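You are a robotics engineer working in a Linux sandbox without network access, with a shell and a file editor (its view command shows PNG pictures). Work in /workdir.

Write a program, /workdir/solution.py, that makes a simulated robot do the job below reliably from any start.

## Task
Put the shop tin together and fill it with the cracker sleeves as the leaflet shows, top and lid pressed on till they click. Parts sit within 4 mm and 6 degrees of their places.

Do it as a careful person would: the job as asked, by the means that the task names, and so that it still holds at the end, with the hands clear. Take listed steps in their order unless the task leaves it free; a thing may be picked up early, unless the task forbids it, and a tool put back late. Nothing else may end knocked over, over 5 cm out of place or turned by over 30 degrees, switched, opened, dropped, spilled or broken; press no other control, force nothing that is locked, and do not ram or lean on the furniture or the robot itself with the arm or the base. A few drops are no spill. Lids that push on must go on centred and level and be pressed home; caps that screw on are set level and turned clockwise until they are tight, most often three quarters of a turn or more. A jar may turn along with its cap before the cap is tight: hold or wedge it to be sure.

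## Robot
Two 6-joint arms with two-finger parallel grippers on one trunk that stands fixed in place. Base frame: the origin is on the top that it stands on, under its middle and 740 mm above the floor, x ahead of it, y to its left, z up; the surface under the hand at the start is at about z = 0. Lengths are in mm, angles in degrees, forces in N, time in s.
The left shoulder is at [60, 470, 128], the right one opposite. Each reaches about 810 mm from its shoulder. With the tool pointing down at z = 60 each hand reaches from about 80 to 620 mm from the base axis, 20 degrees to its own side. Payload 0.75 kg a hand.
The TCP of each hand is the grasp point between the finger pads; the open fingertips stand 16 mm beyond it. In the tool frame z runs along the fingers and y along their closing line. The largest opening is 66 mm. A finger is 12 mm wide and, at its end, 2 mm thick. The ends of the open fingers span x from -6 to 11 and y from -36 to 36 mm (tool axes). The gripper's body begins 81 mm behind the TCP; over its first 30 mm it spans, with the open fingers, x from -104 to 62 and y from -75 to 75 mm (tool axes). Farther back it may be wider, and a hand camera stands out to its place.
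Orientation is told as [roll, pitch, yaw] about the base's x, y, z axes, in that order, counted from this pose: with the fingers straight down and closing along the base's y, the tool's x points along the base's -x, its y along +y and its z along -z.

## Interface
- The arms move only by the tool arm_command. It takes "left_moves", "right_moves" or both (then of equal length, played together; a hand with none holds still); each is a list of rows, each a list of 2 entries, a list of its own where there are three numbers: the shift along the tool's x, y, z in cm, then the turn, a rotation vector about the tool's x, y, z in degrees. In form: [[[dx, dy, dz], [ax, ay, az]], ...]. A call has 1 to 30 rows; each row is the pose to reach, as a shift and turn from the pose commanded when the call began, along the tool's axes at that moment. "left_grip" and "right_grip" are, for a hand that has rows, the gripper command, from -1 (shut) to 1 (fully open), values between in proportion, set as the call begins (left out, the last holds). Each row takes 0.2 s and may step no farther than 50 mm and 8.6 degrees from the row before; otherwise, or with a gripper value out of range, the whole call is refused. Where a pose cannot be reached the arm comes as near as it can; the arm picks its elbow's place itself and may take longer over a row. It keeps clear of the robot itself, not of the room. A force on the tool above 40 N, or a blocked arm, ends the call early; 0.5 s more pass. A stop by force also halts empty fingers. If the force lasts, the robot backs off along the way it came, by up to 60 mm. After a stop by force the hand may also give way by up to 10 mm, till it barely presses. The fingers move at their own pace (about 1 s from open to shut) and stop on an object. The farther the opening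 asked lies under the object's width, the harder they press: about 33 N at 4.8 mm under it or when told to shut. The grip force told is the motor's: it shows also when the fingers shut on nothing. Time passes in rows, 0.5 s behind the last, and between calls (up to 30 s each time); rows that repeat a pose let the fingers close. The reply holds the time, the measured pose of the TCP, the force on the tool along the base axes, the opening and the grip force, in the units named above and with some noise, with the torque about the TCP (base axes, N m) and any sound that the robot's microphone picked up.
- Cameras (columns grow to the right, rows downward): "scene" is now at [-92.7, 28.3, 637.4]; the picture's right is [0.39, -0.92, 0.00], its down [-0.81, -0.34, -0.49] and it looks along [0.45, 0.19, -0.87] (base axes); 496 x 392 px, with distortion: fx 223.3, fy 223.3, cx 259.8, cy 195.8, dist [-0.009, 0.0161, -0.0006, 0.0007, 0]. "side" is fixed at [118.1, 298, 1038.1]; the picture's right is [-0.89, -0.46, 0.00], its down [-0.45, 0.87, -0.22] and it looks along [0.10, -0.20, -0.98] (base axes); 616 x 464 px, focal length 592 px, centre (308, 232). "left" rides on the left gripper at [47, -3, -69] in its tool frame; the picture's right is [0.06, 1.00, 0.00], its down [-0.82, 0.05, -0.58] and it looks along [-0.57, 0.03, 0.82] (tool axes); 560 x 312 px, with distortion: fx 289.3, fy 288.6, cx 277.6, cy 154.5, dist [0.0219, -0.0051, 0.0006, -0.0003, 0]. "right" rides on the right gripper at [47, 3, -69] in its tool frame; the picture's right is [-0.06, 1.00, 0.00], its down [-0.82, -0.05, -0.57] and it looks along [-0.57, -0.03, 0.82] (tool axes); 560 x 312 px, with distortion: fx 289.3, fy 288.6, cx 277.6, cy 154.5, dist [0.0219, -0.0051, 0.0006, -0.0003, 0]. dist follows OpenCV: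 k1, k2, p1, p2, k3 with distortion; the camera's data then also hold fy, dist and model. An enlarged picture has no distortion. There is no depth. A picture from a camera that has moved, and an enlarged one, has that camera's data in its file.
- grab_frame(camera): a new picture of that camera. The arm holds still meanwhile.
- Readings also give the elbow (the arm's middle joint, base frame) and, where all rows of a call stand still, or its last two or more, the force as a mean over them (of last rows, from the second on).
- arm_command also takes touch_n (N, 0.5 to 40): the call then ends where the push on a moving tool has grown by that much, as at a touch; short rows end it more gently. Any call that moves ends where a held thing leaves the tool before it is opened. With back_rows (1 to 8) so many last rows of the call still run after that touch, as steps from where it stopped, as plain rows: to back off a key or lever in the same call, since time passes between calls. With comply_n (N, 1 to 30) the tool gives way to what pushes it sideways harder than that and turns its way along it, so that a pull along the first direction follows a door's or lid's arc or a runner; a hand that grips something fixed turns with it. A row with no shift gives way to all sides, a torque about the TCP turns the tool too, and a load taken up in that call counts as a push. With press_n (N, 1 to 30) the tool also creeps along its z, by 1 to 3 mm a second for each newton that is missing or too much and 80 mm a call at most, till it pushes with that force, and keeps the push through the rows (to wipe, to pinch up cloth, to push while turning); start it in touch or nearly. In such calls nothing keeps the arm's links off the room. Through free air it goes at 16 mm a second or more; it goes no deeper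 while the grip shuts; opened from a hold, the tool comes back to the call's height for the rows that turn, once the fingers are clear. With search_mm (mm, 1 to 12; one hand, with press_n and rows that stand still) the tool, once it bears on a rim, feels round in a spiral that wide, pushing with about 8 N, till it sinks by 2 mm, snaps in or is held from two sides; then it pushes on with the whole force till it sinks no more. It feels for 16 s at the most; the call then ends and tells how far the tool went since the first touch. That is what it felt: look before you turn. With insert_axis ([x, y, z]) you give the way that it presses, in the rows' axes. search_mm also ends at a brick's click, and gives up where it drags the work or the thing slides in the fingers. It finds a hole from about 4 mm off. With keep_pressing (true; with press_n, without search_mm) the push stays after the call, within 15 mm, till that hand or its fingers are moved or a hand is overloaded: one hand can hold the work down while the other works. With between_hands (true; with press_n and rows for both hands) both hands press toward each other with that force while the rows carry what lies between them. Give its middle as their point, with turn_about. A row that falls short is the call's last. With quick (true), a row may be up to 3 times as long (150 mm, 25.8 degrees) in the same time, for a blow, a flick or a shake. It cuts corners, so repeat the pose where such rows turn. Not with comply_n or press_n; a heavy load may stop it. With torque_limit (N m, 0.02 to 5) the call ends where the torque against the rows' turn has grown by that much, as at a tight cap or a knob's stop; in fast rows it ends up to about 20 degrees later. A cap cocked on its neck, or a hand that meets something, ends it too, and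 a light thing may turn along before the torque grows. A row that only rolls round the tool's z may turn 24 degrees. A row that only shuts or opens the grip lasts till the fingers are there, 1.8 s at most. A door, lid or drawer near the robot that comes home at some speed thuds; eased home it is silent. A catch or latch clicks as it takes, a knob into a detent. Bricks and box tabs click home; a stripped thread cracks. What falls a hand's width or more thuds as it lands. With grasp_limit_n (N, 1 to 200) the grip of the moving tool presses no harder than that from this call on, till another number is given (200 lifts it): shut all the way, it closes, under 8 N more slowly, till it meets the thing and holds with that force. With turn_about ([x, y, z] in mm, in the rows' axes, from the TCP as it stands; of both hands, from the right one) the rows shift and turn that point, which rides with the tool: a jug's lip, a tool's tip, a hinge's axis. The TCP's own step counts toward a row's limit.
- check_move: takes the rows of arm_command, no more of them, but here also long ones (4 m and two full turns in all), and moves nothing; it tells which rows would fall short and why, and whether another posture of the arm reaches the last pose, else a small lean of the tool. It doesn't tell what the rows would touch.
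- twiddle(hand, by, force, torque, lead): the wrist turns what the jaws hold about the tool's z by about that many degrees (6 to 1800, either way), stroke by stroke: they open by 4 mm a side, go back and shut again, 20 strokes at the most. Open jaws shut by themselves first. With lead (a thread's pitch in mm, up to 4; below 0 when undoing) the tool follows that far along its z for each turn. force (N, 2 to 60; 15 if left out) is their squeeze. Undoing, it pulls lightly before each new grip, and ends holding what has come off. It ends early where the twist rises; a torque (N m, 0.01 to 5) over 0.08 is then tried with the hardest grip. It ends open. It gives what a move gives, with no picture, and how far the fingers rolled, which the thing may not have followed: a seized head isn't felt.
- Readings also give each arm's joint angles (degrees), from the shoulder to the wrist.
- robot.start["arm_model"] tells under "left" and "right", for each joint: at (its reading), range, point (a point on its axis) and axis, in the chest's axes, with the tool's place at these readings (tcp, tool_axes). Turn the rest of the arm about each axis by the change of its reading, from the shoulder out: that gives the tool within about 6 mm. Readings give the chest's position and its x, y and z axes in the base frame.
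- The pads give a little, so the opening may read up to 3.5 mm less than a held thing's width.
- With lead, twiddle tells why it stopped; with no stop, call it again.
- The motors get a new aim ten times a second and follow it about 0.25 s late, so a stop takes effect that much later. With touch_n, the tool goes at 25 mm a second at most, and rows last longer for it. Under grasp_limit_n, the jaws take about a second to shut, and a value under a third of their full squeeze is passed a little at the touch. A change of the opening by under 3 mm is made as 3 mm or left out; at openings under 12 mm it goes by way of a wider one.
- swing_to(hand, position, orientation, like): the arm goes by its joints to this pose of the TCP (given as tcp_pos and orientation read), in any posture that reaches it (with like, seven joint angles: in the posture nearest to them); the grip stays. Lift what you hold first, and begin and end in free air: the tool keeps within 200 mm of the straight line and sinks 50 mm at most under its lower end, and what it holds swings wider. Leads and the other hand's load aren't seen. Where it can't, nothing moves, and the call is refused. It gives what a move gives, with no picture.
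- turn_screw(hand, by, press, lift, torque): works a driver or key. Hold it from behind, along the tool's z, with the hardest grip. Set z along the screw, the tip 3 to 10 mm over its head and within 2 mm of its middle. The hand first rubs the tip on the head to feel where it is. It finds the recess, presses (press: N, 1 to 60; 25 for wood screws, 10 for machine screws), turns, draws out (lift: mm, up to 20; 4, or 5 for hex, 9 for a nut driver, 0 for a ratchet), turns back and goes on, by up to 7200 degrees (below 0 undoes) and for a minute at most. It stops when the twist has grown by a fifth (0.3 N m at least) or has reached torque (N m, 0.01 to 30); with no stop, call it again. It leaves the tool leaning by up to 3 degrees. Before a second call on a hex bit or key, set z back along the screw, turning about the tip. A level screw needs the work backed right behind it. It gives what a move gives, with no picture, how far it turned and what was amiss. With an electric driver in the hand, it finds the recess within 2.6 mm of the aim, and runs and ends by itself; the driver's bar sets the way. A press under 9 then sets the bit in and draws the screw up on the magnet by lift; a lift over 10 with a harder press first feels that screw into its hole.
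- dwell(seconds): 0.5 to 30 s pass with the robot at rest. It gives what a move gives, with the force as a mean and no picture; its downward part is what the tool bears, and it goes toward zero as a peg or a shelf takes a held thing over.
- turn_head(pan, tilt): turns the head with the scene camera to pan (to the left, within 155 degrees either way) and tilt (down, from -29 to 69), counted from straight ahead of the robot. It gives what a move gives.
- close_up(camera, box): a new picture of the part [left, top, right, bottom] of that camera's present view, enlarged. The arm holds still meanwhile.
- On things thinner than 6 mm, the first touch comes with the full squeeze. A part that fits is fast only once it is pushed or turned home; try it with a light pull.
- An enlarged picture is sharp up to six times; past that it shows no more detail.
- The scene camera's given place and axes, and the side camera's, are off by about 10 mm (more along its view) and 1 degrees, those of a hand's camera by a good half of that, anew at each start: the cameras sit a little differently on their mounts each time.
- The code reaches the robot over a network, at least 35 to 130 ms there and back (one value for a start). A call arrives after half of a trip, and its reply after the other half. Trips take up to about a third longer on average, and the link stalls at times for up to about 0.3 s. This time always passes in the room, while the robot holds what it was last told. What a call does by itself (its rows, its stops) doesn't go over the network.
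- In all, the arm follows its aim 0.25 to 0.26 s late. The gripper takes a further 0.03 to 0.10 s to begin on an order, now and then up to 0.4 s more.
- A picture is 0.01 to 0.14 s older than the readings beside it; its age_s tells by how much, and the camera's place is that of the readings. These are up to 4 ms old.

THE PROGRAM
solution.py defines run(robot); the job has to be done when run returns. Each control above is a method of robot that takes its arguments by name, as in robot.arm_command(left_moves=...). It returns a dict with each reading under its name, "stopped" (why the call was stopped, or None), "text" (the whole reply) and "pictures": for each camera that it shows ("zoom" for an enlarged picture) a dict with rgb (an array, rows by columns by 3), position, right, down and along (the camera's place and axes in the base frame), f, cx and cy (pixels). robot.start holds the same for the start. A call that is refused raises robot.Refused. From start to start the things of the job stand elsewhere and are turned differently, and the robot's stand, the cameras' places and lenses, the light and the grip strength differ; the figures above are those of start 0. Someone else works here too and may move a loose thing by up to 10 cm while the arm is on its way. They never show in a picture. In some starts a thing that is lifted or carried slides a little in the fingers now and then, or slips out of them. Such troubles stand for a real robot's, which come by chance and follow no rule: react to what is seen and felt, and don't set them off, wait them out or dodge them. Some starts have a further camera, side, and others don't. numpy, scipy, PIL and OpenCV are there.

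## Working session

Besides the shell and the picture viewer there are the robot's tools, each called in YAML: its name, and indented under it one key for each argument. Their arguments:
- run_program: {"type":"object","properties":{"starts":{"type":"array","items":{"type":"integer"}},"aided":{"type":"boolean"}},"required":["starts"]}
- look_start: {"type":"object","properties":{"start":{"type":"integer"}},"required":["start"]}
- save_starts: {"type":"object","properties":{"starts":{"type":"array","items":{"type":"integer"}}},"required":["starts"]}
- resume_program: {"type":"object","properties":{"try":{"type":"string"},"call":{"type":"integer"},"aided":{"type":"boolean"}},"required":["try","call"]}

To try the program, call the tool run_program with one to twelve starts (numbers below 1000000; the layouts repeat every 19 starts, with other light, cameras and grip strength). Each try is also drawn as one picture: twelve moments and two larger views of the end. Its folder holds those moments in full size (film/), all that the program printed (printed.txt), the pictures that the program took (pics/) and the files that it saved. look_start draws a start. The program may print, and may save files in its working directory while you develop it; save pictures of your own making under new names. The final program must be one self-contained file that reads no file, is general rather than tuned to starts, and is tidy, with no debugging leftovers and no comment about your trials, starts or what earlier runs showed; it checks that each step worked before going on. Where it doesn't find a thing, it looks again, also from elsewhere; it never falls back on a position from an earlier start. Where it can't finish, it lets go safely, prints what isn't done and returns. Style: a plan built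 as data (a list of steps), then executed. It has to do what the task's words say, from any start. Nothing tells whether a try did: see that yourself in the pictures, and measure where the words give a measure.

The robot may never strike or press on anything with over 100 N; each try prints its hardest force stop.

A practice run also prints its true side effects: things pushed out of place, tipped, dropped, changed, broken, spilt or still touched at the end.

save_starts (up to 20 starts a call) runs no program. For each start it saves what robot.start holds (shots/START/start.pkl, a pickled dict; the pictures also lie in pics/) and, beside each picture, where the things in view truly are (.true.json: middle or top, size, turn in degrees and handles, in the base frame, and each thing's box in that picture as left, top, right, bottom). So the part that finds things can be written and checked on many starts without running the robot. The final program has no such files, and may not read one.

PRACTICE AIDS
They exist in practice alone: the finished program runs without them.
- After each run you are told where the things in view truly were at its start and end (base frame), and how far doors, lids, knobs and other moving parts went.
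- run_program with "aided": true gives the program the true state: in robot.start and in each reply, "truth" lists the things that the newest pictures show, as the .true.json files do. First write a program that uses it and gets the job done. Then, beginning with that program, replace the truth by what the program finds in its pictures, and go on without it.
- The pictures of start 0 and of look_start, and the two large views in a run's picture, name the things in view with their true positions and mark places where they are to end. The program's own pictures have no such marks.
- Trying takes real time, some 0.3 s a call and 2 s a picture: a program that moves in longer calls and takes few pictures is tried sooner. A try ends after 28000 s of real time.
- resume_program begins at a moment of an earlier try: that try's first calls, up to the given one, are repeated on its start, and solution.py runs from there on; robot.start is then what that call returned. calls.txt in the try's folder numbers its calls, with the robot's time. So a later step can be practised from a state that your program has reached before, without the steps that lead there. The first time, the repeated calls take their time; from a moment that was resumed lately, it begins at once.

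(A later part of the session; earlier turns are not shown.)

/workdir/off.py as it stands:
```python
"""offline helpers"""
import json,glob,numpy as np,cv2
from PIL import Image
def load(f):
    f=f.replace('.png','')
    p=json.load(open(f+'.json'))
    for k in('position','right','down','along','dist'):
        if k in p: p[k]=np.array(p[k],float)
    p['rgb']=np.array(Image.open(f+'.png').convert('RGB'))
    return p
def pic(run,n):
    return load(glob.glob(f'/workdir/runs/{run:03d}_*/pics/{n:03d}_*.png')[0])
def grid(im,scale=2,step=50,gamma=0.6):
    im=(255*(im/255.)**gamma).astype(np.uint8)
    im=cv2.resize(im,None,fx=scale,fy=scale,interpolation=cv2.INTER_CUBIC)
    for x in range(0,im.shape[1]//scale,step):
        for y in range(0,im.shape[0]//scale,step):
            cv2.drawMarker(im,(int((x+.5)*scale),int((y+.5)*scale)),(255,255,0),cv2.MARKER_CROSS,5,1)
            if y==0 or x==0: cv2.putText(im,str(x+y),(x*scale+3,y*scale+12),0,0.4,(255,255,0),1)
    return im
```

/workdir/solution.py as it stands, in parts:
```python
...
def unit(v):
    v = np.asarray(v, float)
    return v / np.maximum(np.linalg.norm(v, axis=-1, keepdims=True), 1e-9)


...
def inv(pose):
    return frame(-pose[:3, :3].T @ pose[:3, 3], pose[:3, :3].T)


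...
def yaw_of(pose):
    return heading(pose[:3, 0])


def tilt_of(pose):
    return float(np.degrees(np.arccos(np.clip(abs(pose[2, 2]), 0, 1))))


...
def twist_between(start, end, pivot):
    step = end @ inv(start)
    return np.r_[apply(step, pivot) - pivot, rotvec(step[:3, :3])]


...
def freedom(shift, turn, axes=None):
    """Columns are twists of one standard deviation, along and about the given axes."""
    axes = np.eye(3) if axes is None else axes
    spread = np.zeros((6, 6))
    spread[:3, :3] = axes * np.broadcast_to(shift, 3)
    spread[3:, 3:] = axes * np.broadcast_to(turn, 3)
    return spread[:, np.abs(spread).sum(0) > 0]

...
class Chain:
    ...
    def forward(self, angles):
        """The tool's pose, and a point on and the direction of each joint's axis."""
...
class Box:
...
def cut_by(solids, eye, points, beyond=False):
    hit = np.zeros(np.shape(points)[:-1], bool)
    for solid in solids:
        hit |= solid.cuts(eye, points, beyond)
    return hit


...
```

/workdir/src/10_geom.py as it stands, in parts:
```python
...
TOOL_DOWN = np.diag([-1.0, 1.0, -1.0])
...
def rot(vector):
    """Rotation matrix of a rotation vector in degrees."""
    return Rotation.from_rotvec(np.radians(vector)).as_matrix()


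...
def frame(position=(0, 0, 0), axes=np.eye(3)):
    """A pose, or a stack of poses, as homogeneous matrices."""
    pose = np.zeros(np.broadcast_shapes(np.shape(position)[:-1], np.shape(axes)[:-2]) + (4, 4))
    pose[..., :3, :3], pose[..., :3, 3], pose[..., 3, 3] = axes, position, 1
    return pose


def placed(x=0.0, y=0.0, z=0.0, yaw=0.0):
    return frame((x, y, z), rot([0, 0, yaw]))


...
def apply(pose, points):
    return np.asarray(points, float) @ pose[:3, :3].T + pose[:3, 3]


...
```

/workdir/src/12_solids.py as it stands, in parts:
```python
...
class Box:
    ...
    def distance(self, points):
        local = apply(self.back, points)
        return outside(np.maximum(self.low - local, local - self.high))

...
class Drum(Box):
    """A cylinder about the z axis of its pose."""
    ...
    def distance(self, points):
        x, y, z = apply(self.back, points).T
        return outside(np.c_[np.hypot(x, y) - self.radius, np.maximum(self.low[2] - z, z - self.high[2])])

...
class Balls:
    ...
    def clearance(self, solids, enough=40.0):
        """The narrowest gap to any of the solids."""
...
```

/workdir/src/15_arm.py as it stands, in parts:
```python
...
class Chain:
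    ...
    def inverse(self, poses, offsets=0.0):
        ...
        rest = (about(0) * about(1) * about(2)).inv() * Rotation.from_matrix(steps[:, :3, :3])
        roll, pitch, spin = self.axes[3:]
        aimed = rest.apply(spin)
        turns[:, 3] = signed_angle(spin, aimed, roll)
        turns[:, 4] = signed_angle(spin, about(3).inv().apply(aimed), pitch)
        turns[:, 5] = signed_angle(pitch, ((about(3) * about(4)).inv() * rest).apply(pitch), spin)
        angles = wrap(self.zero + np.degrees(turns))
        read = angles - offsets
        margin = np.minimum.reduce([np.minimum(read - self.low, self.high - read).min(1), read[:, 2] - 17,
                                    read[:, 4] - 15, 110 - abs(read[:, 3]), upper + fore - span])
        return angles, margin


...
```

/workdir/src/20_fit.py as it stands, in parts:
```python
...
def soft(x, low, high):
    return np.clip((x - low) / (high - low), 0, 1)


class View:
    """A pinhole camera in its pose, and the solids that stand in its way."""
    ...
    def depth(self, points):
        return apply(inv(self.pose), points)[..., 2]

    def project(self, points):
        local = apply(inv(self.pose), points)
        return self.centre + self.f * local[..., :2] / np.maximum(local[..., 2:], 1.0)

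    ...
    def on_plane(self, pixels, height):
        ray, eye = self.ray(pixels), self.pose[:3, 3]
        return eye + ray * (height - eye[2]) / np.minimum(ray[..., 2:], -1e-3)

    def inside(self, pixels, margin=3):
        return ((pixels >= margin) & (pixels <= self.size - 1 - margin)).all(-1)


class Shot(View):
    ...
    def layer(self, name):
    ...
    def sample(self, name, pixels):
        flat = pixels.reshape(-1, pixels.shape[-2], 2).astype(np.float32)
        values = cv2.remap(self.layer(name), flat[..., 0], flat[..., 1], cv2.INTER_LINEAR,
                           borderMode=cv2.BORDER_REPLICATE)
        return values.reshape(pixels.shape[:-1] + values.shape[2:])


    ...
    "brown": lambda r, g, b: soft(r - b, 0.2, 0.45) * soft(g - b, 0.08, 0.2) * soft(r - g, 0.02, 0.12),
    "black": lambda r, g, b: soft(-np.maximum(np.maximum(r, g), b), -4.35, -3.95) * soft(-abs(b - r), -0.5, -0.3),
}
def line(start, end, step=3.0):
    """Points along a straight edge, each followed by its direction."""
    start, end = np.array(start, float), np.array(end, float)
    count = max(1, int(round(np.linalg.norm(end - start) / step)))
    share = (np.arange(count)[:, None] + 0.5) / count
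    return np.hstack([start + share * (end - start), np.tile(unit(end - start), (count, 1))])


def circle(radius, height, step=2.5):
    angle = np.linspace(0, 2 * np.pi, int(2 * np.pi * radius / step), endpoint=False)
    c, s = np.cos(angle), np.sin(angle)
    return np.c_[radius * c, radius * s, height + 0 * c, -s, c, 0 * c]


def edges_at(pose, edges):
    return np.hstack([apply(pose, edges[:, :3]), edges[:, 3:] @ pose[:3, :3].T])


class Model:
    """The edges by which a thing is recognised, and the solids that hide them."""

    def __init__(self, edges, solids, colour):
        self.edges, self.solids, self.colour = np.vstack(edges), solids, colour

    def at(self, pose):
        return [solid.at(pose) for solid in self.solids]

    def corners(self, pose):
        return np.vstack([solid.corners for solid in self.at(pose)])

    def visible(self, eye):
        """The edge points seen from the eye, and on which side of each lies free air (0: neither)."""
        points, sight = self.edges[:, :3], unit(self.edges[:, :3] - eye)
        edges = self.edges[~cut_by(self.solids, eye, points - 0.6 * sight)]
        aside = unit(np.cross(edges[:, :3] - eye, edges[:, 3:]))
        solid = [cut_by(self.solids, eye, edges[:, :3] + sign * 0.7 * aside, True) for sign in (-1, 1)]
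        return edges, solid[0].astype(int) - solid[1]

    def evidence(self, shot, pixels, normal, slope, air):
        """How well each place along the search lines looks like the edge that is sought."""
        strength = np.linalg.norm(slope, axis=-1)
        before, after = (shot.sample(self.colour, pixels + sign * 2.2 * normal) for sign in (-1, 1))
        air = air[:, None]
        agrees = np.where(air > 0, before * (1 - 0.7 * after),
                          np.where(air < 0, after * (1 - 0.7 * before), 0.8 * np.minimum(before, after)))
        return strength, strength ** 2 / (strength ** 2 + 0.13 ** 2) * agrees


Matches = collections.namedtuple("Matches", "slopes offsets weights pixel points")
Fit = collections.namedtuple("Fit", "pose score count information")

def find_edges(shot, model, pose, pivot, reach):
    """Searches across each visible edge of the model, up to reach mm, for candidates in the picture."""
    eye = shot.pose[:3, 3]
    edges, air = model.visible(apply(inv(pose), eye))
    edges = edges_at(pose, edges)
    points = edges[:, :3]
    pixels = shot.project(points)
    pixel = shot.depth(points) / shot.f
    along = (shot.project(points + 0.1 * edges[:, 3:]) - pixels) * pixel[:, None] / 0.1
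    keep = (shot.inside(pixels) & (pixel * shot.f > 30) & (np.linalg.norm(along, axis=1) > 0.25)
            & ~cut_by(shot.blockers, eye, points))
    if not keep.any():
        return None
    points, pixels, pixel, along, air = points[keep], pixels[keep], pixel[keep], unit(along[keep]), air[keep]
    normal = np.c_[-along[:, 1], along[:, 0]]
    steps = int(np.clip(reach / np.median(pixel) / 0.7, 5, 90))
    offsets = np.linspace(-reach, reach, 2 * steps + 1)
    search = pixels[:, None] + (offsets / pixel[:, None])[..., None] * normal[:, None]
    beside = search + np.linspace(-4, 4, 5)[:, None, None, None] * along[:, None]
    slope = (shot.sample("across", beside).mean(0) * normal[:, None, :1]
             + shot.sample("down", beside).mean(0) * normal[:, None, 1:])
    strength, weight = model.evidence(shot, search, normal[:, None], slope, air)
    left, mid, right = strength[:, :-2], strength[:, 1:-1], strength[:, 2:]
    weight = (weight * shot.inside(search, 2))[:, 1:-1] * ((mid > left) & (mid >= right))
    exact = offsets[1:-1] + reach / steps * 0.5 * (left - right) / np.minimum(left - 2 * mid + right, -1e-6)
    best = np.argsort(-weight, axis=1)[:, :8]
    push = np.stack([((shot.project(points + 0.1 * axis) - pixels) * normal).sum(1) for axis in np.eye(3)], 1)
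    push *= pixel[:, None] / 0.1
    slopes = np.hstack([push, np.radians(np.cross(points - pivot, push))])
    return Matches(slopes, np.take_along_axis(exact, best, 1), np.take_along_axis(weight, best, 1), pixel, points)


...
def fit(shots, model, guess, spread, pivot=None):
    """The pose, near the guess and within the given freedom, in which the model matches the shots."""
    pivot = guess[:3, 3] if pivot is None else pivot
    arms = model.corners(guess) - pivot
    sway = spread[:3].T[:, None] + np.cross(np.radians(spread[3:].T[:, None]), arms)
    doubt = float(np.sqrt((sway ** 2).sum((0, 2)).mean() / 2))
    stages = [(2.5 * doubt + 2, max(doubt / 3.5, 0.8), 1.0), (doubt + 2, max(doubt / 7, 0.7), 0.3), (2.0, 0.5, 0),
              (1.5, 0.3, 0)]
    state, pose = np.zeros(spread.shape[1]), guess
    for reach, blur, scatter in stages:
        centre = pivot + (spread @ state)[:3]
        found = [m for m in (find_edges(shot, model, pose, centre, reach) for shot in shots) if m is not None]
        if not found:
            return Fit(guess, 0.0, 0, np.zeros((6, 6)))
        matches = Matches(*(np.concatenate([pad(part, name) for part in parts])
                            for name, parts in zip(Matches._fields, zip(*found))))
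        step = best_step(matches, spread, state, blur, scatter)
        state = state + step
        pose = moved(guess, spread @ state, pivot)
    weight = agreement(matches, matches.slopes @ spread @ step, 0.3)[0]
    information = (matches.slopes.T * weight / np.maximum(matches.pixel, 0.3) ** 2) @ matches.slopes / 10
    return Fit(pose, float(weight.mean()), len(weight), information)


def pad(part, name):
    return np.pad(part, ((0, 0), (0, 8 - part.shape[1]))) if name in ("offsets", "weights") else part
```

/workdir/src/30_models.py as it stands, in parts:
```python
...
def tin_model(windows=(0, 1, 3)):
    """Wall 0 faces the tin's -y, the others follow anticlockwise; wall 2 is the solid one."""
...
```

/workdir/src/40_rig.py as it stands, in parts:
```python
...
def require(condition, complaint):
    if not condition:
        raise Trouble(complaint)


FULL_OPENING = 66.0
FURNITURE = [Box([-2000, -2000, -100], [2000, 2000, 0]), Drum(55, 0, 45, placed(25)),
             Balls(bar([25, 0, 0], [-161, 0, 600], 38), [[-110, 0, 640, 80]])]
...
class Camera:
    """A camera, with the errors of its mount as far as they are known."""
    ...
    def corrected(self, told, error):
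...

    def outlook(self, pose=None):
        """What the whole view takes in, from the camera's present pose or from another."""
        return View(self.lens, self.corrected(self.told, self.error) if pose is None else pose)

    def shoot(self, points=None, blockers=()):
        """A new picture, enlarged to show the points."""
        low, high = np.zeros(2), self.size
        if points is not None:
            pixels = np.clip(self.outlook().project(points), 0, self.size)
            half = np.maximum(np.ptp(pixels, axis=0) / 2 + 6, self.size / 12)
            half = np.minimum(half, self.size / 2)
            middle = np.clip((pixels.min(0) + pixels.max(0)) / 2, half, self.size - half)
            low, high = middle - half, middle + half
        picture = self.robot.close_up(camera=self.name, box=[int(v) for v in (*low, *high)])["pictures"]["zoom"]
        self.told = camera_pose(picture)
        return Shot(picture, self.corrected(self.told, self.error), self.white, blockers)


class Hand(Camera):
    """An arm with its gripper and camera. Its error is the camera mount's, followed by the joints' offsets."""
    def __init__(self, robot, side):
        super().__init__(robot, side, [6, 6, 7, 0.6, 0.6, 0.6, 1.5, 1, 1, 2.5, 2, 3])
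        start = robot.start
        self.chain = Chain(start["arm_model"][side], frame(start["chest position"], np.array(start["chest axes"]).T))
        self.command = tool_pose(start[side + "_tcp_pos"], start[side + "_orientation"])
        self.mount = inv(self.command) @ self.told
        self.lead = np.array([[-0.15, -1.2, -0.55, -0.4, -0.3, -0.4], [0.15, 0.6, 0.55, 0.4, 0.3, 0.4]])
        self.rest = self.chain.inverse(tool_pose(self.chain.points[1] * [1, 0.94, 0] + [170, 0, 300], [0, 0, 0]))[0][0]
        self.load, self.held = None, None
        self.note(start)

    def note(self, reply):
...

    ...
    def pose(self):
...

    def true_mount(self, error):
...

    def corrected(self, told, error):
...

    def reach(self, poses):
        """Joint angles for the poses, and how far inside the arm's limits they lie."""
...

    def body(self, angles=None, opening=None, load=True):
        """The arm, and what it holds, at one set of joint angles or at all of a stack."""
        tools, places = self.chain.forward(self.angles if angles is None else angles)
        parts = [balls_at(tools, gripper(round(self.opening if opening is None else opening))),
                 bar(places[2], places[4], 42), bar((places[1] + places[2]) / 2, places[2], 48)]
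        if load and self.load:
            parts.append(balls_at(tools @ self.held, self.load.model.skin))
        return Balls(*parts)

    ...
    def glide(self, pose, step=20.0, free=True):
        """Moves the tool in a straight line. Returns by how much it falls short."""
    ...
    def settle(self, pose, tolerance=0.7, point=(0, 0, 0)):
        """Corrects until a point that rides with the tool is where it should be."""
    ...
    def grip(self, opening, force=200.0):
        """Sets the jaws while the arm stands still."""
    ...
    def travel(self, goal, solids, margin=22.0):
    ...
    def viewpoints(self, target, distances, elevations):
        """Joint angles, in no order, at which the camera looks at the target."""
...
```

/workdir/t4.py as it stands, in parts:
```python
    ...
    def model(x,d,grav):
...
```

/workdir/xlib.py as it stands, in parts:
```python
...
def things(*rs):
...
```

```bash
cd /workdir; python - <<'E'
s=open('src/15_arm.py').read()
s=s.replace('''read[:, 2] - 17,
                                    read[:, 4] - 15, 110 - abs(read[:, 3]), upper + fore - span])''','''np.degrees(bend) - 14,
                                    read[:, 4] - 15, 110 - abs(read[:, 3])])''')
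open('src/15_arm.py','w').write(s)
s=open('src/20_fit.py').read()
a=s.index('class Model');b=s.index('    def visible')
s=s[:a]+'''class Model:
    """A kind of thing: the edges by which it is recognised, its solids and its colour."""

    clear = False

    def __init__(self, edges, solids, colour):
        self.edges, self.solids, self.colour = np.vstack(edges), solids, colour
        corners = np.vstack([solid.corners for solid in solids])
        self.bounds = Box(corners.min(0), corners.max(0))
        self.height = self.bounds.high[2]
        sides = [np.linspace(a, b, int((b - a) / 14) + 2) for a, b in zip(self.bounds.low, self.bounds.high)]
        grid = np.array(list(itertools.product(*sides)))
        gaps = np.min([solid.distance(grid) for solid in solids], axis=0)
        self.skin = np.pad(grid[(gaps < 2) & (gaps > -12)], ((0, 0), (0, 1)), constant_values=2)

    def at(self, pose):
        return [solid.at(pose) for solid in self.solids]

    def corners(self, pose):
        return apply(pose, self.bounds.corners)

'''+s[b:]
s=s.replace('0.8 * np.minimum(before, after)','0.4 * (before + after)')
s=s.replace('''    information = (matches.slopes.T * weight / np.maximum(matches.pixel, 0.3) ** 2) @ matches.slopes / 10
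    return Fit(pose, float(weight.mean()), len(weight), information)
''','''    push = matches.slopes[:, :3]
    slopes = np.hstack([push, np.radians(np.cross(matches.points - pose[:3, 3], push))])
    information = (slopes.T * weight / np.maximum(matches.pixel, 0.3) ** 2) @ slopes / 10
    return Fit(pose, float(weight.mean()), len(weight), information)
''')
open('src/20_fit.py','w').write(s)
s=open('src/30_models.py').read()
s=s[:s.index('TIN = ')]+'''def outline(x, y, z):
    ring = [[-x, -y, z], [x, -y, z], [x, y, z], [-x, y, z]]
    return np.vstack([line(ring[k - 1], ring[k]) for k in range(4)])


def box_edges(x, y, height):
    posts = [line([i * x, j * y, 0], [i * x, j * y, height]) for i in (-1, 1) for j in (-1, 1)]
    return [outline(x, y, 0), outline(x, y, height)] + posts


def plate_model(width, height, colour):
    x = width / 2
    return Model(box_edges(x, 1.5, height), [Box([-x, -1.5, 0], [x, 1.5, height])], colour)


def block_model():
    slots = [line([-50, y + side, 34], [50, y + side, 34]) for y in SLOTS for side in (-2.5, 2.5)]
    return Model(box_edges(50, 108, 34) + slots, [Box([-50, -108, 0], [50, 108, 34])], "brown")


def top_model():
    collar = [Box([41.6, -5.5, 35], [43.6, 5.5, 50.8], placed(yaw=yaw)) for yaw in range(0, 360, 15)]
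    return Model(box_edges(72, 72, 35) + [circle(44, 51), circle(41.5, 51)],
                 [Box([-72, -72, 0], [72, 72, 35])] + collar, "blue")


def leaflet_model():
    slope = frame((0, -96, 0), rot([-36, 0, 0]))
    ring = apply(slope, [[-210, 0, 0], [210, 0, 0], [210, 0, 327], [-210, 0, 327]])
    return Model([line(ring[k - 1], ring[k], 6) for k in range(4)], [Box([-210, 0, 0], [210, 4, 327], slope)], "white")


SLOTS = (-90, -45, 0, 45, 90)
TIN, BLOCK, TOP, LEAFLET = tin_model(), block_model(), top_model(), leaflet_model()
PANE, WHITE, BROWN = plate_model(104, 124, "blue"), plate_model(118, 100, "white"), plate_model(118, 100, "brown")
PANE.clear = True
PINK, GREEN = (Model([circle(25, 0), circle(25, 126)], [Drum(25, 0, 126)], colour) for colour in ("pink", "green"))
LID = Model([circle(49.5, 0), circle(49.5, 17)], [Drum(49.5, 0, 17), Drum(13, 17, 40)], "red")


def grasps(points, yaws, tilts):
    """Tool poses at points of a part, turned about its upright axis and tilted about the closing line."""
    return np.array([placed(yaw=yaw) @ frame(point, rot([0, tilt, 0]) @ TOOL_DOWN)
                     for point in points for yaw in yaws for tilt in tilts])


# How a kind of part is handled: the jaws' opening to take it, round it and to let it go, the squeeze,
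# the height at which it first meets the tin, and the turns about its upright axis that leave it the same.
Kind = collections.namedtuple("Kind", "name model grasps opening width release squeeze entry turns")
HALF, QUARTER, ANY = (0, 180), (0, 90, 180, 270), range(0, 360, 15)
TILTS = (0, 12, -12, 24, -24, 36, -36, 48, -48, 60, -60)
KINDS = {kind.name: kind for kind in [
    Kind("pane", PANE, grasps([(x, 0, 115) for x in (0, -18, 18)], HALF, TILTS), 24, 3, 10, 200, 115, HALF),
    Kind("white divider", WHITE, grasps([(x, 0, 91) for x in (-22, 22)], HALF, TILTS), 24, 3, 12, 200, 128, HALF),
    Kind("brown divider", BROWN, grasps([(x, 0, 91) for x in (-28, 28)], HALF, TILTS), 24, 3, 12, 200, 128, HALF),
    Kind("pink sleeve", PINK, grasps([(0, 0, 122)], ANY, TILTS), 66, 50, 57, 12, 130, ANY),
    Kind("green sleeve", GREEN, grasps([(0, 0, 122)], ANY, TILTS), 66, 50, 57, 12, 130, ANY),
    Kind("top", TOP, grasps([(0, -42.5, 54), (0, 42.5, 54)], ANY, (0, 8, -8, 16, -16, 24, -24)), 22, 3, 14, 200, 130,
         QUARTER),
    Kind("lid", LID, grasps([(0, 0, 37)], ANY, TILTS), 50, 26, 44, 200, 152, ANY),
]}

Step = collections.namedtuple("Step", "what kind seat pressed")
PLAN = [
    Step("the front pane", "pane", placed(0, -61.5, 4), False),
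    Step("the right pane", "pane", placed(61.5, 0, 4, 90), False),
    Step("the left pane", "pane", placed(-61.5, 0, 4, 90), False),
    Step("the white divider", "white divider", placed(0, 0, 4), False),
    Step("the brown divider", "brown divider", placed(0, 0, 4, 90), False),
    Step("the pink sleeve at the back left", "pink sleeve", placed(-30.5, 31.5, 4), False),
    Step("the pink sleeve at the front right", "pink sleeve", placed(30.5, -30.5, 4), False),
    Step("the green sleeve at the back right", "green sleeve", placed(30.5, 31.5, 4), False),
    Step("the green sleeve at the front left", "green sleeve", placed(-30.5, -30.5, 4), False),
    Step("the top", "top", placed(0, 0, 101), True),
    Step("the lid", "lid", placed(0, 0, 138), True),
]

'''
open('src/30_models.py','w').write(s)
E
cat > src/60_choose.py <<'E'
# ---------------------------------------------------------------- choosing arm and grasp

Choice = collections.namedtuple("Choice", "cost hand thing grasp seat drop")
BACK_OFF, HOVER = 70.0, 16.0


def raised(pose, height):
    return placed(z=height) @ pose


def backed(pose, distance):
    return pose @ placed(z=-distance)


def strain(hand, *stations):
    """How near its limits the arm comes along the stations (infinite beyond them), for stacks of poses."""
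    angles, margin = (np.array(values) for values in zip(*(hand.reach(poses) for poses in stations)))
    margin = np.where(np.ptp(angles, axis=0).max(1) < 90, margin.min(0), 0)
    cost = np.where(margin > 3, 0.5 * np.maximum(14 - margin, 0), np.inf)
    return (cost + abs(angles[0] - hand.rest) @ [0, 0, 0, 0.02, 0, 0.006]).reshape(stations[0].shape[:-2])


def room(hand, pose, opening, solids):
    """The gap round the open hand at a pose and on its way back from there."""
    angles = hand.reach([backed(pose, distance) for distance in (0, 8, 20, 40)])[0]
    return hand.body(angles, opening, load=False).clearance(solids, 12)


def least_drop(hand, kind, place, solids):
    """How far above its seat the part must be let go for the fingers to stay clear."""
    for drop in np.arange(0, 34, 2.0):
        if room(hand, raised(place, drop), kind.release, solids) > 2:
            return drop
    return np.inf


def choose(bench, things, step):
    """The easiest way to take one of the things and put it in the step's seat."""
    kind = KINDS[step.kind]
    seats = np.array([step.seat @ placed(yaw=yaw) for yaw in kind.turns])
    places = (bench.tin.pose @ seats)[:, None] @ kind.grasps
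    lean = np.degrees(np.arccos(-kind.grasps[:, 2, 2])) / 8 + abs(kind.grasps[:, 0, 3]) * (kind.name == "pane") / 15
    best = Choice(np.inf, *[None] * 5)
    for hand in bench.hands:
        solids, drops = bench.solids(*bench.hands), {}
        placing = strain(hand, places, raised(places, kind.entry + HOVER - step.seat[2, 3]), backed(places, 50))
        for thing in things:
            picks, rooms = thing.pose @ kind.grasps, {}
            costs = placing + lean + strain(hand, picks, backed(picks, BACK_OFF), raised(picks, 70))
            for seat, grasp in zip(*np.unravel_index(np.argsort(costs, axis=None), costs.shape)):
                if costs[seat, grasp] >= best.cost:
                    break
                if grasp not in rooms:
                    rooms[grasp] = room(hand, picks[grasp], kind.opening, solids)
                cost = costs[seat, grasp] + (max(7 - rooms[grasp], 0) if rooms[grasp] > 1 else np.inf)
                if cost >= best.cost:
                    continue
                key = (np.round(places[seat, grasp], 2) + 0.0).tobytes()
                if key not in drops:
                    drops[key] = least_drop(hand, kind, places[seat, grasp], solids)
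                cost += drops[key] / 4
                if cost < best.cost:
                    best = Choice(cost, hand, thing, kind.grasps[grasp], seats[seat], drops[key])
    require(best.hand, f"neither arm can bring {step.what} to the tin")
    return best

E
cat > src/50_bench.py <<'E'
# ---------------------------------------------------------------- what stands on the table


class Thing:
    def __init__(self, name, model, pose):
        self.name, self.model, self.pose = name, model, pose
        self.seat = None


class Bench:
    """The robot and all that it knows of the table."""

    def __init__(self, robot):
        self.robot = robot
        self.scene = Camera(robot, "scene", [8, 8, 10, 0.8, 0.8, 0.8])
        self.hands = [Hand(robot, "left"), Hand(robot, "right")]
        self.things, self.tin = [], None

    def standing(self):
        return [thing for thing in self.things if all(thing is not hand.load for hand in self.hands)]

    def solids(self, *left_out):
        """Everything that an arm could hit, without the given things and arms."""
        return (FURNITURE + [hand.body() for hand in self.hands if hand not in left_out]
                + [solid for thing in self.standing() if thing not in left_out for solid in thing.model.at(thing.pose)])
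E
cat > truth.py <<'E'
from dev import *
NAMES={'blue shop tin':('tin',TIN),'clear pane':('pane',PANE),'white divider':('white divider',WHITE),'brown divider':('brown divider',BROWN),'green cracker sleeve':('green sleeve',GREEN),'pink cracker sleeve':('pink sleeve',PINK),'blue tin top':('top',TOP),'red tin lid':('lid',LID),'slotted block':('block',BLOCK)}
def layout(s):
    th={}
    for f in glob.glob(f'/workdir/shots/{s}/pics/*.true.json'):
        for t in json.load(open(f))['things']: th[(t['name'],tuple(t['centre']))]=t
    return list(th.values())
def things_of(tr):
    out=[]
    for t in tr:
        if t['name'] in NAMES:
            n,m=NAMES[t['name']];out.append(Thing(n,m,placed(*t['centre'][:2],round(t['centre'][2]-m.height/2),t['yaw'])))
        elif 'leaflet' in t['name'] and abs(t['centre'][1])<200: out.append(Thing('leaflet',LEAFLET,placed(*t['centre'][:2],0,t['yaw'])))
    return out
E
cat > p1.py <<'E'
from truth import *
import sys
for s in map(int,sys.argv[1:]) if sys.argv[1:] else range(19):
    class R: start=pickle.load(open(f'shots/{s}/start.pkl','rb'))
    b=Bench(R);b.things=things_of(layout(s));b.tin=[t for t in b.things if t.name=='tin'][0]
    out=[];t0=time.time()
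    for st in PLAN:
        try:
            c=choose(b,[t for t in b.things if t.name==st.kind and t.seat is None],st)
            out.append('%s%d/%d/%d'%(c.hand.name[0],np.degrees(np.arccos(-c.grasp[2,2]))+.5,c.drop,c.cost));c.thing.seat=c.seat;c.thing.pose=b.tin.pose@c.seat
        except Trouble as e: out.append('FAIL')
    print(s,len(b.things),' '.join(out),'%.0fs'%(time.time()-t0))
E
python p1.py
```

```text
0 13 l0/14/4 l36/16/10 l0/14/4 l0/0/0 l0/0/0 l12/4/2 r24/12/6 l24/8/5 l24/12/6 r8/0/6 l0/0/3 10s
1 13 r48/14/11 l24/16/9 l12/16/6 l24/8/6 l12/0/2 l12/4/2 r24/18/7 r36/18/9 r24/12/6 r8/0/6 l12/0/5 9s
2 13 r48/14/11 l24/16/8 r48/14/12 l48/8/11 l24/0/4 r24/4/4 r48/18/12 r36/0/5 r36/16/10 l24/0/8 l24/0/7 7s
3 13 l0/14/5 l0/14/4 r48/14/11 l0/0/0 l0/0/0 r12/4/2 r24/18/7 l12/4/2 r24/12/7 r0/0/4 l0/0/3 11s
4 14 l0/14/3 l24/16/9 l0/14/4 l0/0/0 l0/0/0 l24/4/4 r24/12/6 l12/0/2 r24/18/7 r0/0/4 l0/0/3 10s
5 14 l12/16/5 r24/16/8 l0/14/4 l12/0/2 r24/0/6 r12/0/2 r0/14/3 r0/4/1 r12/18/6 r0/0/4 l12/0/5 17s
6 14 l12/16/7 r36/16/10 l12/16/6 l12/0/4 l48/12/12 r12/4/2 r36/12/8 r0/4/1 r12/18/6 r0/0/4 l12/0/7 19s
7 14 l0/14/4 l0/14/4 l24/16/8 l0/0/0 l0/0/0 r12/0/3 l12/12/4 r12/0/3 r24/22/8 r0/0/4 l0/0/3 13s
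8 13 l0/14/5 r48/14/11 l0/14/4 l12/0/2 l12/0/2 r36/4/5 r12/12/4 r24/8/5 r24/18/7 r0/0/4 l12/0/5 9s
9 13 l0/14/3 l48/14/12 l0/14/4 l0/0/0 l0/0/0 r24/4/4 r12/12/4 r12/6/3 r24/18/7 r0/0/4 l0/0/3 10s
10 13 l0/14/5 r48/14/11 l0/14/4 l0/0/1 l12/0/4 r24/4/4 r12/12/4 r12/6/3 l12/12/4 r0/0/4 l12/0/5 10s
11 13 r48/14/11 l0/14/3 l0/14/3 l0/0/0 l0/0/0 r24/4/4 r12/14/5 l12/0/2 r24/12/6 r0/0/4 l0/0/3 14s
12 14 l0/14/5 l0/14/4 l36/16/11 l0/0/0 l0/0/0 r0/0/1 r24/18/8 l12/4/2 r12/18/6 r0/0/4 l0/0/3 13s
13 13 l24/16/9 l0/14/3 l48/14/12 l12/0/2 l12/0/2 r12/4/2 r36/18/10 r24/2/3 l36/18/9 r0/0/4 l12/0/5 10s
14 13 l0/14/3 l48/14/13 l0/14/4 l0/0/0 l0/0/0 r48/6/10 r24/12/6 l12/0/2 l36/12/8 r16/0/6 l0/0/3 8s
15 14 l12/16/6 r24/16/9 l0/14/4 l12/0/2 r24/16/8 r12/4/2 r24/12/6 r0/4/1 l12/12/4 r0/0/4 l12/0/5 11s
16 13 l0/14/3 r36/16/9 l0/14/3 l0/0/0 l0/0/0 l0/0/0 r0/14/4 r12/6/3 r24/18/7 r0/0/4 l0/0/3 10s
17 14 l0/14/5 l48/14/13 l0/14/3 l12/0/2 l12/0/2 l24/4/4 r24/12/6 r24/8/5 r24/18/7 r0/0/4 l12/0/5 10s
18 13 l0/14/3 l48/14/12 l0/14/4 l0/0/0 l0/0/2 r24/4/4 r12/12/4 r12/6/3 r36/16/9 r0/0/4 l12/0/5 10ssrc:878: RuntimeWarning: invalid value encountered in arccos
```

```bash
cd /workdir; python - <<'E'
s=open('src/20_fit.py').read()
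a=s.index('def find_edges');b=s.index('    steps = int(np.clip(reach')
s=s[:a]+'''def sight(view, model, pose):
    """The model's edge points in view: where they appear, and how far each shifts across its edge per mm."""
    eye = view.pose[:3, 3]
    edges, air = model.visible(apply(inv(pose), eye))
    edges = edges_at(pose, edges)
    points = edges[:, :3]
    pixels, pixel = view.project(points), view.depth(points) / view.f
    rate = lambda way: (view.project(points + 0.1 * way) - pixels) * pixel[:, None] / 0.1
    along = rate(edges[:, 3:])
    keep = view.inside(pixels) & (pixel * view.f > 30) & (np.linalg.norm(along, axis=1) > 0.25)
    keep[keep] = ~cut_by(view.blockers, eye, points[keep])
    normal = unit(np.c_[-along[:, 1], along[:, 0]])
    push = np.stack([(rate(axis) * normal).sum(1) for axis in np.eye(3)], 1)
    return Sight(*(values[keep] for values in (points, pixels, pixel, normal, air, push)))


def slopes_about(points, push, pivot):
    return np.hstack([push, np.radians(np.cross(points - pivot, push))])


def find_edges(shot, model, pose, pivot, reach):
    """Searches across each visible edge of the model, up to reach mm, for candidates in the picture."""
    points, pixels, pixel, normal, air, push = sight(shot, model, pose)
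    if not len(points):
        return None
    along = np.c_[normal[:, 1], -normal[:, 0]]
'''+s[b:]
a=s.index('    push = np.stack([((shot.project');b=s.index('    return Matches(slopes')
s=s[:a]+'    slopes = slopes_about(points, push, pivot)\n'+s[b:]
s=s.replace('''Matches = collections''','''Sight = collections.namedtuple("Sight", "points pixels pixel normal air push")
Matches = collections''')
s=s.replace('''    push = matches.slopes[:, :3]
    slopes = np.hstack([push, np.radians(np.cross(matches.points - pose[:3, 3], push))])
''','''    slopes = slopes_about(matches.points, matches.slopes[:, :3], pose[:3, 3])
''')
s=s.replace('''    "black":''','''    "white": lambda r, g, b: soft(g, 4.93, 5.05) * soft(-abs(r - b), -0.4, -0.25),
    "black":''')
s+='''
def search(shot, parts, spots, yaws, claimed=()):
    """Poses on the table, best first, in which the parts (models with their poses in a group) cover their colours."""
    eye = shot.pose[:3, 3]
    coarse = shot.on_plane(np.stack(np.meshgrid(*(np.arange(1.5, n, 4) for n in shot.size)), -1).reshape(-1, 2), 0)
    hidden, taken = (cv2.resize(cut_by(solids, eye, coarse).reshape(-1, len(np.arange(1.5, shot.size[0], 4)))
                                .astype(np.float32), tuple(shot.size)) for solids in (shot.blockers, claimed))
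    for model, _ in parts:
        merit = shot.layer(model.colour) - 0.4
        shot.layers["merit " + model.colour] = np.maximum(merit, merit * (1 - hidden)) * (1 - taken)

    def mean(colour, points):
        pixels = shot.project(spots[:, None] + points)
        return shot.sample("merit " + colour, pixels) * shot.inside(pixels, 0)

    first = parts[0][0]
    rim = np.vstack([outline(*(first.bounds.high[:2] + 14), 0)[::5, :3]])
    scores = []
    for yaw in yaws:
        turn = placed(yaw=yaw)
        inner = np.mean([mean(model.colour, apply(turn @ pose, model.cloud)).mean(1) for model, pose in parts], axis=0)
        near = (spots - eye)[:, :2] @ apply(turn, rim)[:, :2].T < 0
        scores.append(inner - (np.maximum(mean(first.colour, apply(turn, rim)), 0) * near).sum(1) / near.sum(1))
    scores, best = np.max(scores, axis=0), np.argmax(scores, axis=0)
    while scores.max() > 0:
        k = scores.argmax()
        yield scores[k], placed(*spots[k], yaws[best[k]])
        scores[np.linalg.norm(spots - spots[k], axis=1) < 30] = 0

'''
s=s.replace('''constant_values=2)
''','''constant_values=2)
        self.cloud = self.skin[np.random.default_rng(0).permutation(len(self.skin))[:140], :3]
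''')
o=open('src/30_models.py').read()
a=o.index('def outline');b=o.index('def box_edges')
s=s.replace('def edges_at',o[a:b]+'def edges_at')
open('src/30_models.py','w').write(o[:a]+o[b:])
open('src/20_fit.py','w').write(s)
s=open('src/40_rig.py').read()
s=s.replace("self.load, self.held = None, None","self.load = None").replace("tools @ self.held","tools @ self.load.local")
a=s.index('    def shoot');
s=s.replace("def shoot(self, points=None, blockers=()):","def shoot(self, points=None):").replace("self.white, blockers)\n","""self.white)

    def balance(self, blockers):
        \"\"\"Takes the commonest colour of the table in view as grey.\"\"\"
        self.white = np.ones(3)
        shot = self.shoot()
        spots = TABLE[shot.inside(shot.project(TABLE)) & (TABLE[:, 0] < 480) & (abs(TABLE[:, 1]) < 330)]
        spots = spots[~cut_by(blockers, shot.pose[:3, 3], spots)]
        colours = np.log(shot.sample("smooth", shot.project(spots)) + 1)[::len(spots) // 600 + 1]
        tones = np.c_[colours[:, [0, 2]] - colours[:, [1]], colours[:, 1] / 4]
        alike = cdist(tones, tones) < 0.05
        self.white = np.exp(colours[alike[alike.sum(1).argmax()]].mean(0)) / 128
""")
s=s.replace('''FURNITURE =''','''TABLE = np.array(list(itertools.product(np.arange(0, 740, 7.0), np.arange(-480, 560, 7.0), [0])))
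FURNITURE =''')
s=s.replace('''    def outlook(self, pose=None):
        """What the whole view takes in, from the camera's present pose or from another."""
        return View(self.lens, self.corrected(self.told, self.error) if pose is None else pose)
''','''    def outlook(self):
        return View(self.lens, self.corrected(self.told, self.error))
''')
open('src/40_rig.py','w').write(s)
s=open('src/60_choose.py').read()
s=s.replace("np.degrees(np.arccos(-kind.grasps[:, 2, 2]))","np.degrees(np.arccos(np.minimum(-kind.grasps[:, 2, 2], 1)))")
open('src/60_choose.py','w').write(s)
E
cat > src/50_bench.py <<'E'
# ---------------------------------------------------------------- what stands on the table


class Thing:
    """A thing on the table, or on a carrier: the block, the tin or a hand."""

    def __init__(self, name, model, local, carrier=None):
        self.name, self.model, self.local, self.carrier = name, model, local, carrier

    @property
    def pose(self):
        return self.carrier.pose @ self.local if self.carrier else self.local

    def put(self, pose, carrier):
        self.carrier, self.local = carrier, inv(carrier.pose) @ pose if carrier else pose

    def extent(self, margin):
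        return Box(self.model.bounds.low - margin, self.model.bounds.high + margin, self.pose).corners


def on_table(shift, turn):
    return freedom([shift, shift, 0], [0, 0, turn])


class Bench:
    """The robot and all that it knows of the table."""

    def __init__(self, robot):
        self.robot = robot
        self.scene = Camera(robot, "scene", [8, 8, 10, 0.8, 0.8, 0.8])
        self.hands = [Hand(robot, "left"), Hand(robot, "right")]
        self.things, self.tin = [], None

    def solids(self, *left_out):
        """Everything that an arm could hit, without the given things and arms."""
        standing = [thing for thing in self.things if thing not in left_out and thing.carrier not in self.hands]
        return (FURNITURE + [hand.body() for hand in self.hands if hand not in left_out]
                + [solid for thing in standing for solid in thing.model.at(thing.pose)])

    def blockers(self, *left_out):
        """Everything that can hide a thing from a camera, without the given things."""
        opaque = [thing for thing in self.things if thing not in left_out and not thing.model.clear]
        return (FURNITURE[1:] + [hand.body(load=False) for hand in self.hands]
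                + [solid for thing in opaque for solid in thing.model.at(thing.pose)])

    def pause(self, seconds=0.5):
        reply = self.robot.dwell(seconds=seconds)
        for hand in self.hands:
            hand.note(reply)

    def park(self, *hands):
        for hand in hands:
            if abs(hand.angles - hand.rest).max() > 4:
                hand.travel(hand.rest, self.solids(hand))

    def measure(self, thing, cameras, spread, margin=14, pivot=None):
        """Fits the thing's model to a new picture from each camera."""
        shots = [camera.shoot(thing.extent(margin)) for camera in cameras]
        for shot in shots:
            shot.blockers = self.blockers(thing)
        return fit(shots, thing.model, thing.pose, spread, pivot)

    def sight_tin(self, camera, rough):
        """Where the camera sees the tin, whatever its own errors are. Rough: they may still be large."""
        shot = camera.shoot(self.tin.extent(45 if rough else 20))
        shot.blockers = self.blockers(self.tin)
        guess = self.tin.pose
        if rough:
            spots = TABLE[np.linalg.norm(TABLE - guess[:3, 3], axis=1) < 60]
            claimed = [solid for thing in self.things if thing.name == "top" for solid in thing.model.at(thing.pose)]
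            guess = next(search(shot, [(TIN, np.eye(4))], spots, [yaw_of(guess)], claimed), (0, guess))[1]
        found = fit([shot], TIN, guess, freedom(5, 2.5) if rough else freedom(3, 1.5), apply(guess, [0, 0, 80]))
        return Sighting(camera, camera.told, inv(shot.pose) @ found.pose, found)

    def adjust(self, sightings):
        """Finds the errors of cameras and joints, and the tin's place, with which all sightings agree."""
        cameras = [self.scene] + self.hands
        splits = np.cumsum([3] + [len(camera.doubt) for camera in cameras])[:-1]
        doubt = np.concatenate([[1e3] * 3] + [camera.doubt for camera in cameras])
        floor = np.diag([0.25] * 3 + [0.06] * 3) ** 2
        weights = [np.linalg.cholesky(np.linalg.inv(np.linalg.inv(s.fit.information + 1e-3 * np.eye(6)) + floor)).T
                   for s in sightings]
        seen = functools.lru_cache(maxsize=None)(
            lambda k, error: sightings[k].camera.corrected(sightings[k].told, np.array(error)) @ sightings[k].relative)

        def misses(values):
            (x, y, yaw), *errors = np.split(values, splits)
            tin = placed(x, y, 0, yaw)
            return [weight @ twist_between(seen(k, tuple(errors[cameras.index(s.camera)])), tin, tin[:3, 3])
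                    for k, (s, weight) in enumerate(zip(sightings, weights))]

        values = np.concatenate([[*self.tin.pose[:2, 3], yaw_of(self.tin.pose)]] + [c.error for c in cameras])
        values = least_squares(lambda v: np.concatenate(misses(v) + [v / doubt]), values, loss="soft_l1", f_scale=3,
                               max_nfev=8, x_scale="jac").x
        (x, y, yaw), *errors = np.split(values, splits)
        self.tin.local = placed(x, y, 0, yaw)
        for camera, error in zip(cameras, errors):
            camera.error = error
        return np.linalg.norm(misses(values), axis=1)

    def calibrate(self):
        """Looks at the tin from many postures of each arm, to learn where hands and cameras truly are."""
        sightings = [self.sight_tin(self.scene, True)]
        for hand in self.hands:
            solids = self.solids(hand)
            views = hand.viewpoints(apply(self.tin.pose, [0, 0, 70]), (240, 340), (35, 78))[:260]
            views = np.array([view for view in views if hand.body(view).clearance(solids, 70) > 60
                              and hand.chain.forward(view)[0][2, 3] > 200])
            visited, good = [views.mean(0)], 0
            view = views[np.linalg.norm(views - visited[0], axis=1).argmin()]
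            while good < 7:
                require(len(visited) < 14, f"the {hand.name} camera does not make out the tin")
                hand.travel(view, solids, 45)
                self.pause()
                if not good:
                    hand.balance(self.blockers())
                sighting = self.sight_tin(hand, good < 2)
                if sighting.fit.score > 0.3:
                    sightings.append(sighting)
                    misses = self.adjust(sightings)
                    good += 1
                visited.append(view)
                view = views[cdist(views * [2, 2, 1.5, 1, 1.5, 0.7], np.array(visited) * [2, 2, 1.5, 1, 1.5, 0.7]).min(1).argmax()]
            self.park(hand)
        return misses


Sighting = collections.namedtuple("Sighting", "camera told relative fit")

E
cat > src/70_job.py <<'E'
# ---------------------------------------------------------------- the job


class Job(Bench):
    def other(self, hand):
        return self.hands[1 - self.hands.index(hand)]

    def take(self, choice, kind):
        hand, thing = choice.hand, choice.thing
        hand.grip(FULL_OPENING)
        hand.travel(hand.reach(backed(thing.pose @ choice.grasp, BACK_OFF))[0][0], self.solids(hand))
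        self.pause()
        self.confirm(thing, hand)
        pick = thing.pose @ choice.grasp
        hand.grip(kind.opening)
        hand.glide(backed(pick, 34))
        hand.settle(backed(pick, 34), 1.5)
        require(np.linalg.norm(hand.glide(pick, 10, free=False)) < 6, f"the fingers ran into the {thing.name}")
        hand.settle(pick, 1.0)
        hand.grip(0, kind.squeeze)
        self.pause(1.0)
        hand.load = thing
        thing.put(thing.pose, hand)
        thing.local = inv(choice.grasp)
        heights = np.arange(170 - thing.pose[2, 3], 60, -10)
        lifts = np.array([raised(pick, height) for height in heights])
        hand.glide(raised(pick, 30), 8)
        hand.glide(lifts[np.argmax(hand.reach(lifts)[1] > 4)])

    def post(self, watcher, hand, thing, pose):
        """Brings the free hand to where its camera tells most about the thing, held in the given pose."""
        tool = pose @ inv(thing.local)
        sweep = hand.reach([tool, raised(tool, HOVER), raised(tool, -50), backed(raised(tool, -50), 60)])[0]
        solids = self.solids(*self.hands) + [hand.body(sweep)]
        blockers = ([solid for other in self.things if other is not thing and not other.model.clear
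                     for solid in other.model.at(other.pose)] + [hand.body(sweep[0], load=False)])

        def knowledge(view):
            seen = sight(view, thing.model, pose)
            slopes = slopes_about(seen.points, seen.push, pose[:3, 3])
            return slopes.T @ slopes

        known = np.eye(6) / 9 + 0.5 * knowledge(View(self.scene.lens, self.scene.outlook().pose, blockers))
        views = watcher.viewpoints(apply(pose, [0, 0, 5]), (230, 330), (18, 50))
        rated = []
        for view in views[np.argsort(np.linalg.norm(views - watcher.rest, axis=1))][:400]:
            body = watcher.body(view, FULL_OPENING)
            if body.clearance(solids, 50) > 40 and watcher.chain.forward(view)[0][2, 3] > 185:
                eye = watcher.chain.forward(view)[0] @ watcher.true_mount(watcher.error)
                doubt = np.diag(np.linalg.inv(known + knowledge(View(watcher.lens, eye, blockers + [body]))))
                rated.append((doubt @ [1, 1, 0.3, 1, 1, 1], view))
                if len(rated) == 60:
                    break
        require(rated, f"the {watcher.name} camera finds no place to watch from")
        watcher.travel(min(rated, key=lambda entry: entry[0])[1], self.solids(watcher), 30)

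    def insert(self, choice, kind):
        hand, thing, watcher = choice.hand, choice.thing, self.other(choice.hand)
        entry = kind.entry - choice.seat[2, 3]
        tool = lambda height: raised(self.tin.pose @ choice.seat, height) @ inv(thing.local)
        hand.travel(hand.reach(tool(entry + HOVER))[0][0], self.solids(hand))
        self.post(watcher, hand, thing, raised(self.tin.pose @ choice.seat, entry))
        for height in (entry + HOVER, entry + 4):
            hand.glide(tool(height), 6)
            hand.settle(tool(height), 0.7, thing.local[:3, 3])
            self.pause()
            self.watch(thing, [watcher, self.scene])
        hand.settle(tool(entry + 4), 0.7, thing.local[:3, 3])
        heights = [h for h in [entry - 3, entry - 10, *np.arange(entry - 22, 0, -14)] if h > choice.drop + 4]
        for height in heights + [choice.drop + 1]:
            short = hand.glide(tool(height), 4, free=False)
            print("   down", round(height), short.round(1), hand.force)
            if short[2] < -5:
                break
        hand.grip(kind.release)
        self.pause()
        hand.load = None
        thing.put(self.tin.pose @ choice.seat, self.tin)
        hand.glide(backed(hand.pose, 20), 6)
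        hand.glide(backed(hand.pose, 40))
        self.pause()
        self.check(thing, [watcher, self.scene])
        self.park(watcher, hand)
E
cat > logwrap.py <<'E'

import pickle as _pickle, time as _time
class Logged:
    def __init__(s,robot):
        s.r=robot; s.start=robot.start; s.Refused=robot.Refused; s.log=[]; s.n=0; s.truth={}; s.clock=0
        s.log.append((0,'start',{},s.strip(robot.start),0))
    def strip(s,r):
        s.clock=r.get('clock',s.clock); s.truth=r.get('truth',s.truth)
        r=dict(r); r['pictures']={c:{k:v for k,v in p.items() if k!='rgb'} for c,p in r.get('pictures',{}).items()}; return r
    def save(s): _pickle.dump(s.log,open('log.pkl','wb')); _pickle.dump(FITS,open('fits.pkl','wb'))
    def __getattr__(s,name):
        def call(**kw):
            s.n+=1; t=_time.time()
            try: r=getattr(s.r,name)(**kw)
            except s.Refused as e:
                s.log.append((s.n,name,kw,{'refused':str(e)},0)); raise
            s.log.append((s.n,name,kw,s.strip(r),_time.time()-t)); return r
        return call
FITS=[]
def _dump(solids): return [('balls',s.balls.astype('f2')) if isinstance(s,Balls) else ('drum' if isinstance(s,Drum) else 'box',s.low,s.high,s.pose) for s in solids]
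_shoot=Camera.shoot
def _shoot2(self,*a,**k):
    sh=_shoot(self,*a,**k); sh.tag=(self.robot.n,self.name,self.white.copy()); return sh
Camera.shoot=_shoot2
_fit=fit
def fit(shots,model,guess,spread,pivot=None,**k):
    F=_fit(shots,model,guess,spread,pivot,**k)
    FITS.append(dict(shots=[(s.tag,s.pose,_dump(s.blockers)) for s in shots],model=([n for n,v in globals().items() if v is model]+['?'])[0],guess=guess,spread=spread,pivot=pivot,fit=tuple(F)))
    return F
E
cat > ex.py <<'E'
NAMES={'blue shop tin':('tin',TIN),'clear pane':('pane',PANE),'white divider':('white divider',WHITE),'brown divider':('brown divider',BROWN),'green cracker sleeve':('green sleeve',GREEN),'pink cracker sleeve':('pink sleeve',PINK),'blue tin top':('top',TOP),'red tin lid':('lid',LID),'slotted block':('block',BLOCK)}
def things_of(tr):
    out=[]
    for t in tr:
        if t['name'] in NAMES:
            n,m=NAMES[t['name']];out.append(Thing(n,m,placed(*t['centre'][:2],round(t['centre'][2]-m.height/2),t['yaw'])))
        elif 'leaflet' in t['name'] and abs(t['centre'][1])<200: out.append(Thing('leaflet',LEAFLET,placed(*t['centre'][:2],0,t['yaw'])))
    return out
class Aided(Job):
    def true(s,thing):
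        c=[t for t in things_of(s.robot.truth) if t.name==thing.name]
        return min(c,key=lambda t:np.linalg.norm(t.pose[:3,3]-thing.pose[:3,3])) if c else None
    def confirm(s,thing,hand):
        t=thing.carrier or thing
        F=s.measure(t,[hand,s.scene],on_table(3,2),25); T=s.true(t)
        print('  confirm',t.name,round(F.score,2),F.count,twist_between(T.pose,F.pose,T.pose[:3,3]).round(1),'moved',(T.pose-t.pose)[:3,3].round())
        if t.model in(BLOCK,TOP): t.local=F.pose
        else: t.local=frame(T.pose[:3,3],t.pose[:3,:3])
    def watch(s,thing,cams):
        F=s.measure(s.tin,cams,on_table(1.5,1)); d=twist_between(s.tin.pose,F.pose,F.pose[:3,3]); s.tin.local=F.pose
        G=s.measure(thing,cams,freedom(2,1.5),pivot=thing.carrier.pose[:3,3]); T=s.true(thing)
        print('  watch tin',round(F.score,2),d[[0,1,5]].round(1),thing.name,round(G.score,2),G.count,twist_between(thing.pose,G.pose,thing.pose[:3,3]).round(1),'true-assumed',(T.pose-thing.pose)[:3,3].round(1),'open',thing.carrier.opening)
        if thing.model in (TOP,): thing.put(G.pose,thing.carrier)
    def check(s,thing,cams):
        G=s.measure(thing,cams,freedom(2,1.5)); T=s.true(thing)
        print('  check',thing.name,round(G.score,2),G.count,twist_between(thing.pose,G.pose,thing.pose[:3,3]).round(1),'true-assumed',(T.pose-thing.pose)[:3,3].round(1) if T else None)
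def run(robot):
    robot=Logged(robot)
    try: go(robot)
    finally: robot.save()
def go(robot):
    np.set_printoptions(linewidth=200,suppress=True,precision=2)
    j=Aided(robot); j.things=[]
    for h in j.hands: h.travel(h.rest,j.solids(h))
    robot.turn_head(pan=0,tilt=55); j.scene.shoot(); j.scene.balance(j.blockers()); j.scene.shoot()
    j.things=things_of(robot.truth); print([t.name for t in j.things])
    j.scene.shoot(np.array([[x,y,z] for x in(60,680) for y in(-400,500) for z in(0,130)]))
    for t in j.things:
        if t.name not in('pane','white divider','brown divider'): j.scene.shoot(t.extent(25))
    j.tin=[t for t in j.things if t.name=='tin'][0]; T=j.tin.pose
    block=[t for t in j.things if t.name=='block'][0]
    for t in j.things:
        if t.name in('pane','white divider','brown divider'):
            l=inv(block.pose)@t.pose; print(t.name,l[:3,3].round(1)); t.carrier=block; t.local=placed(0,45*round(l[1,3]/45),12)
    t0=_time.time(); m=j.calibrate(); print('calib',m.round(1),_time.time()-t0,robot.clock,'tin',twist_between(T,j.tin.pose,T[:3,3]))
    for c in [j.scene]+j.hands: print(c.name,c.error,c.white)
    for step in PLAN[:9]:
        kind=KINDS[step.kind]
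        c=choose(j,[t for t in j.things if t.name==step.kind and t.carrier is not j.tin],step)
        print(step.what,c.hand.name,'tilt',round(tilt_of(c.grasp)),'drop',c.drop,'call',robot.n,'clock',robot.clock,'real',round(_time.time()-t0))
        j.take(c,kind); j.insert(c,kind)
    for h in j.hands: print(h.lead)
E
cat > mk.sh <<'E'
#!/bin/bash
cat src/[0-8]*.py logwrap.py ${1:-ex.py} > solution.py; python -m pyflakes solution.py 2>/dev/null; python -c "import ast;ast.parse(open('solution.py').read())"
E
chmod +x mk.sh; ./mk.sh; python -c "
from dev import *
print(len(TABLE),[len(m.skin) for m in(TIN,TOP,PANE,PINK,LID,BLOCK)])"
```

```text
15794 [220, 332, 180, 98, 124, 612]
```

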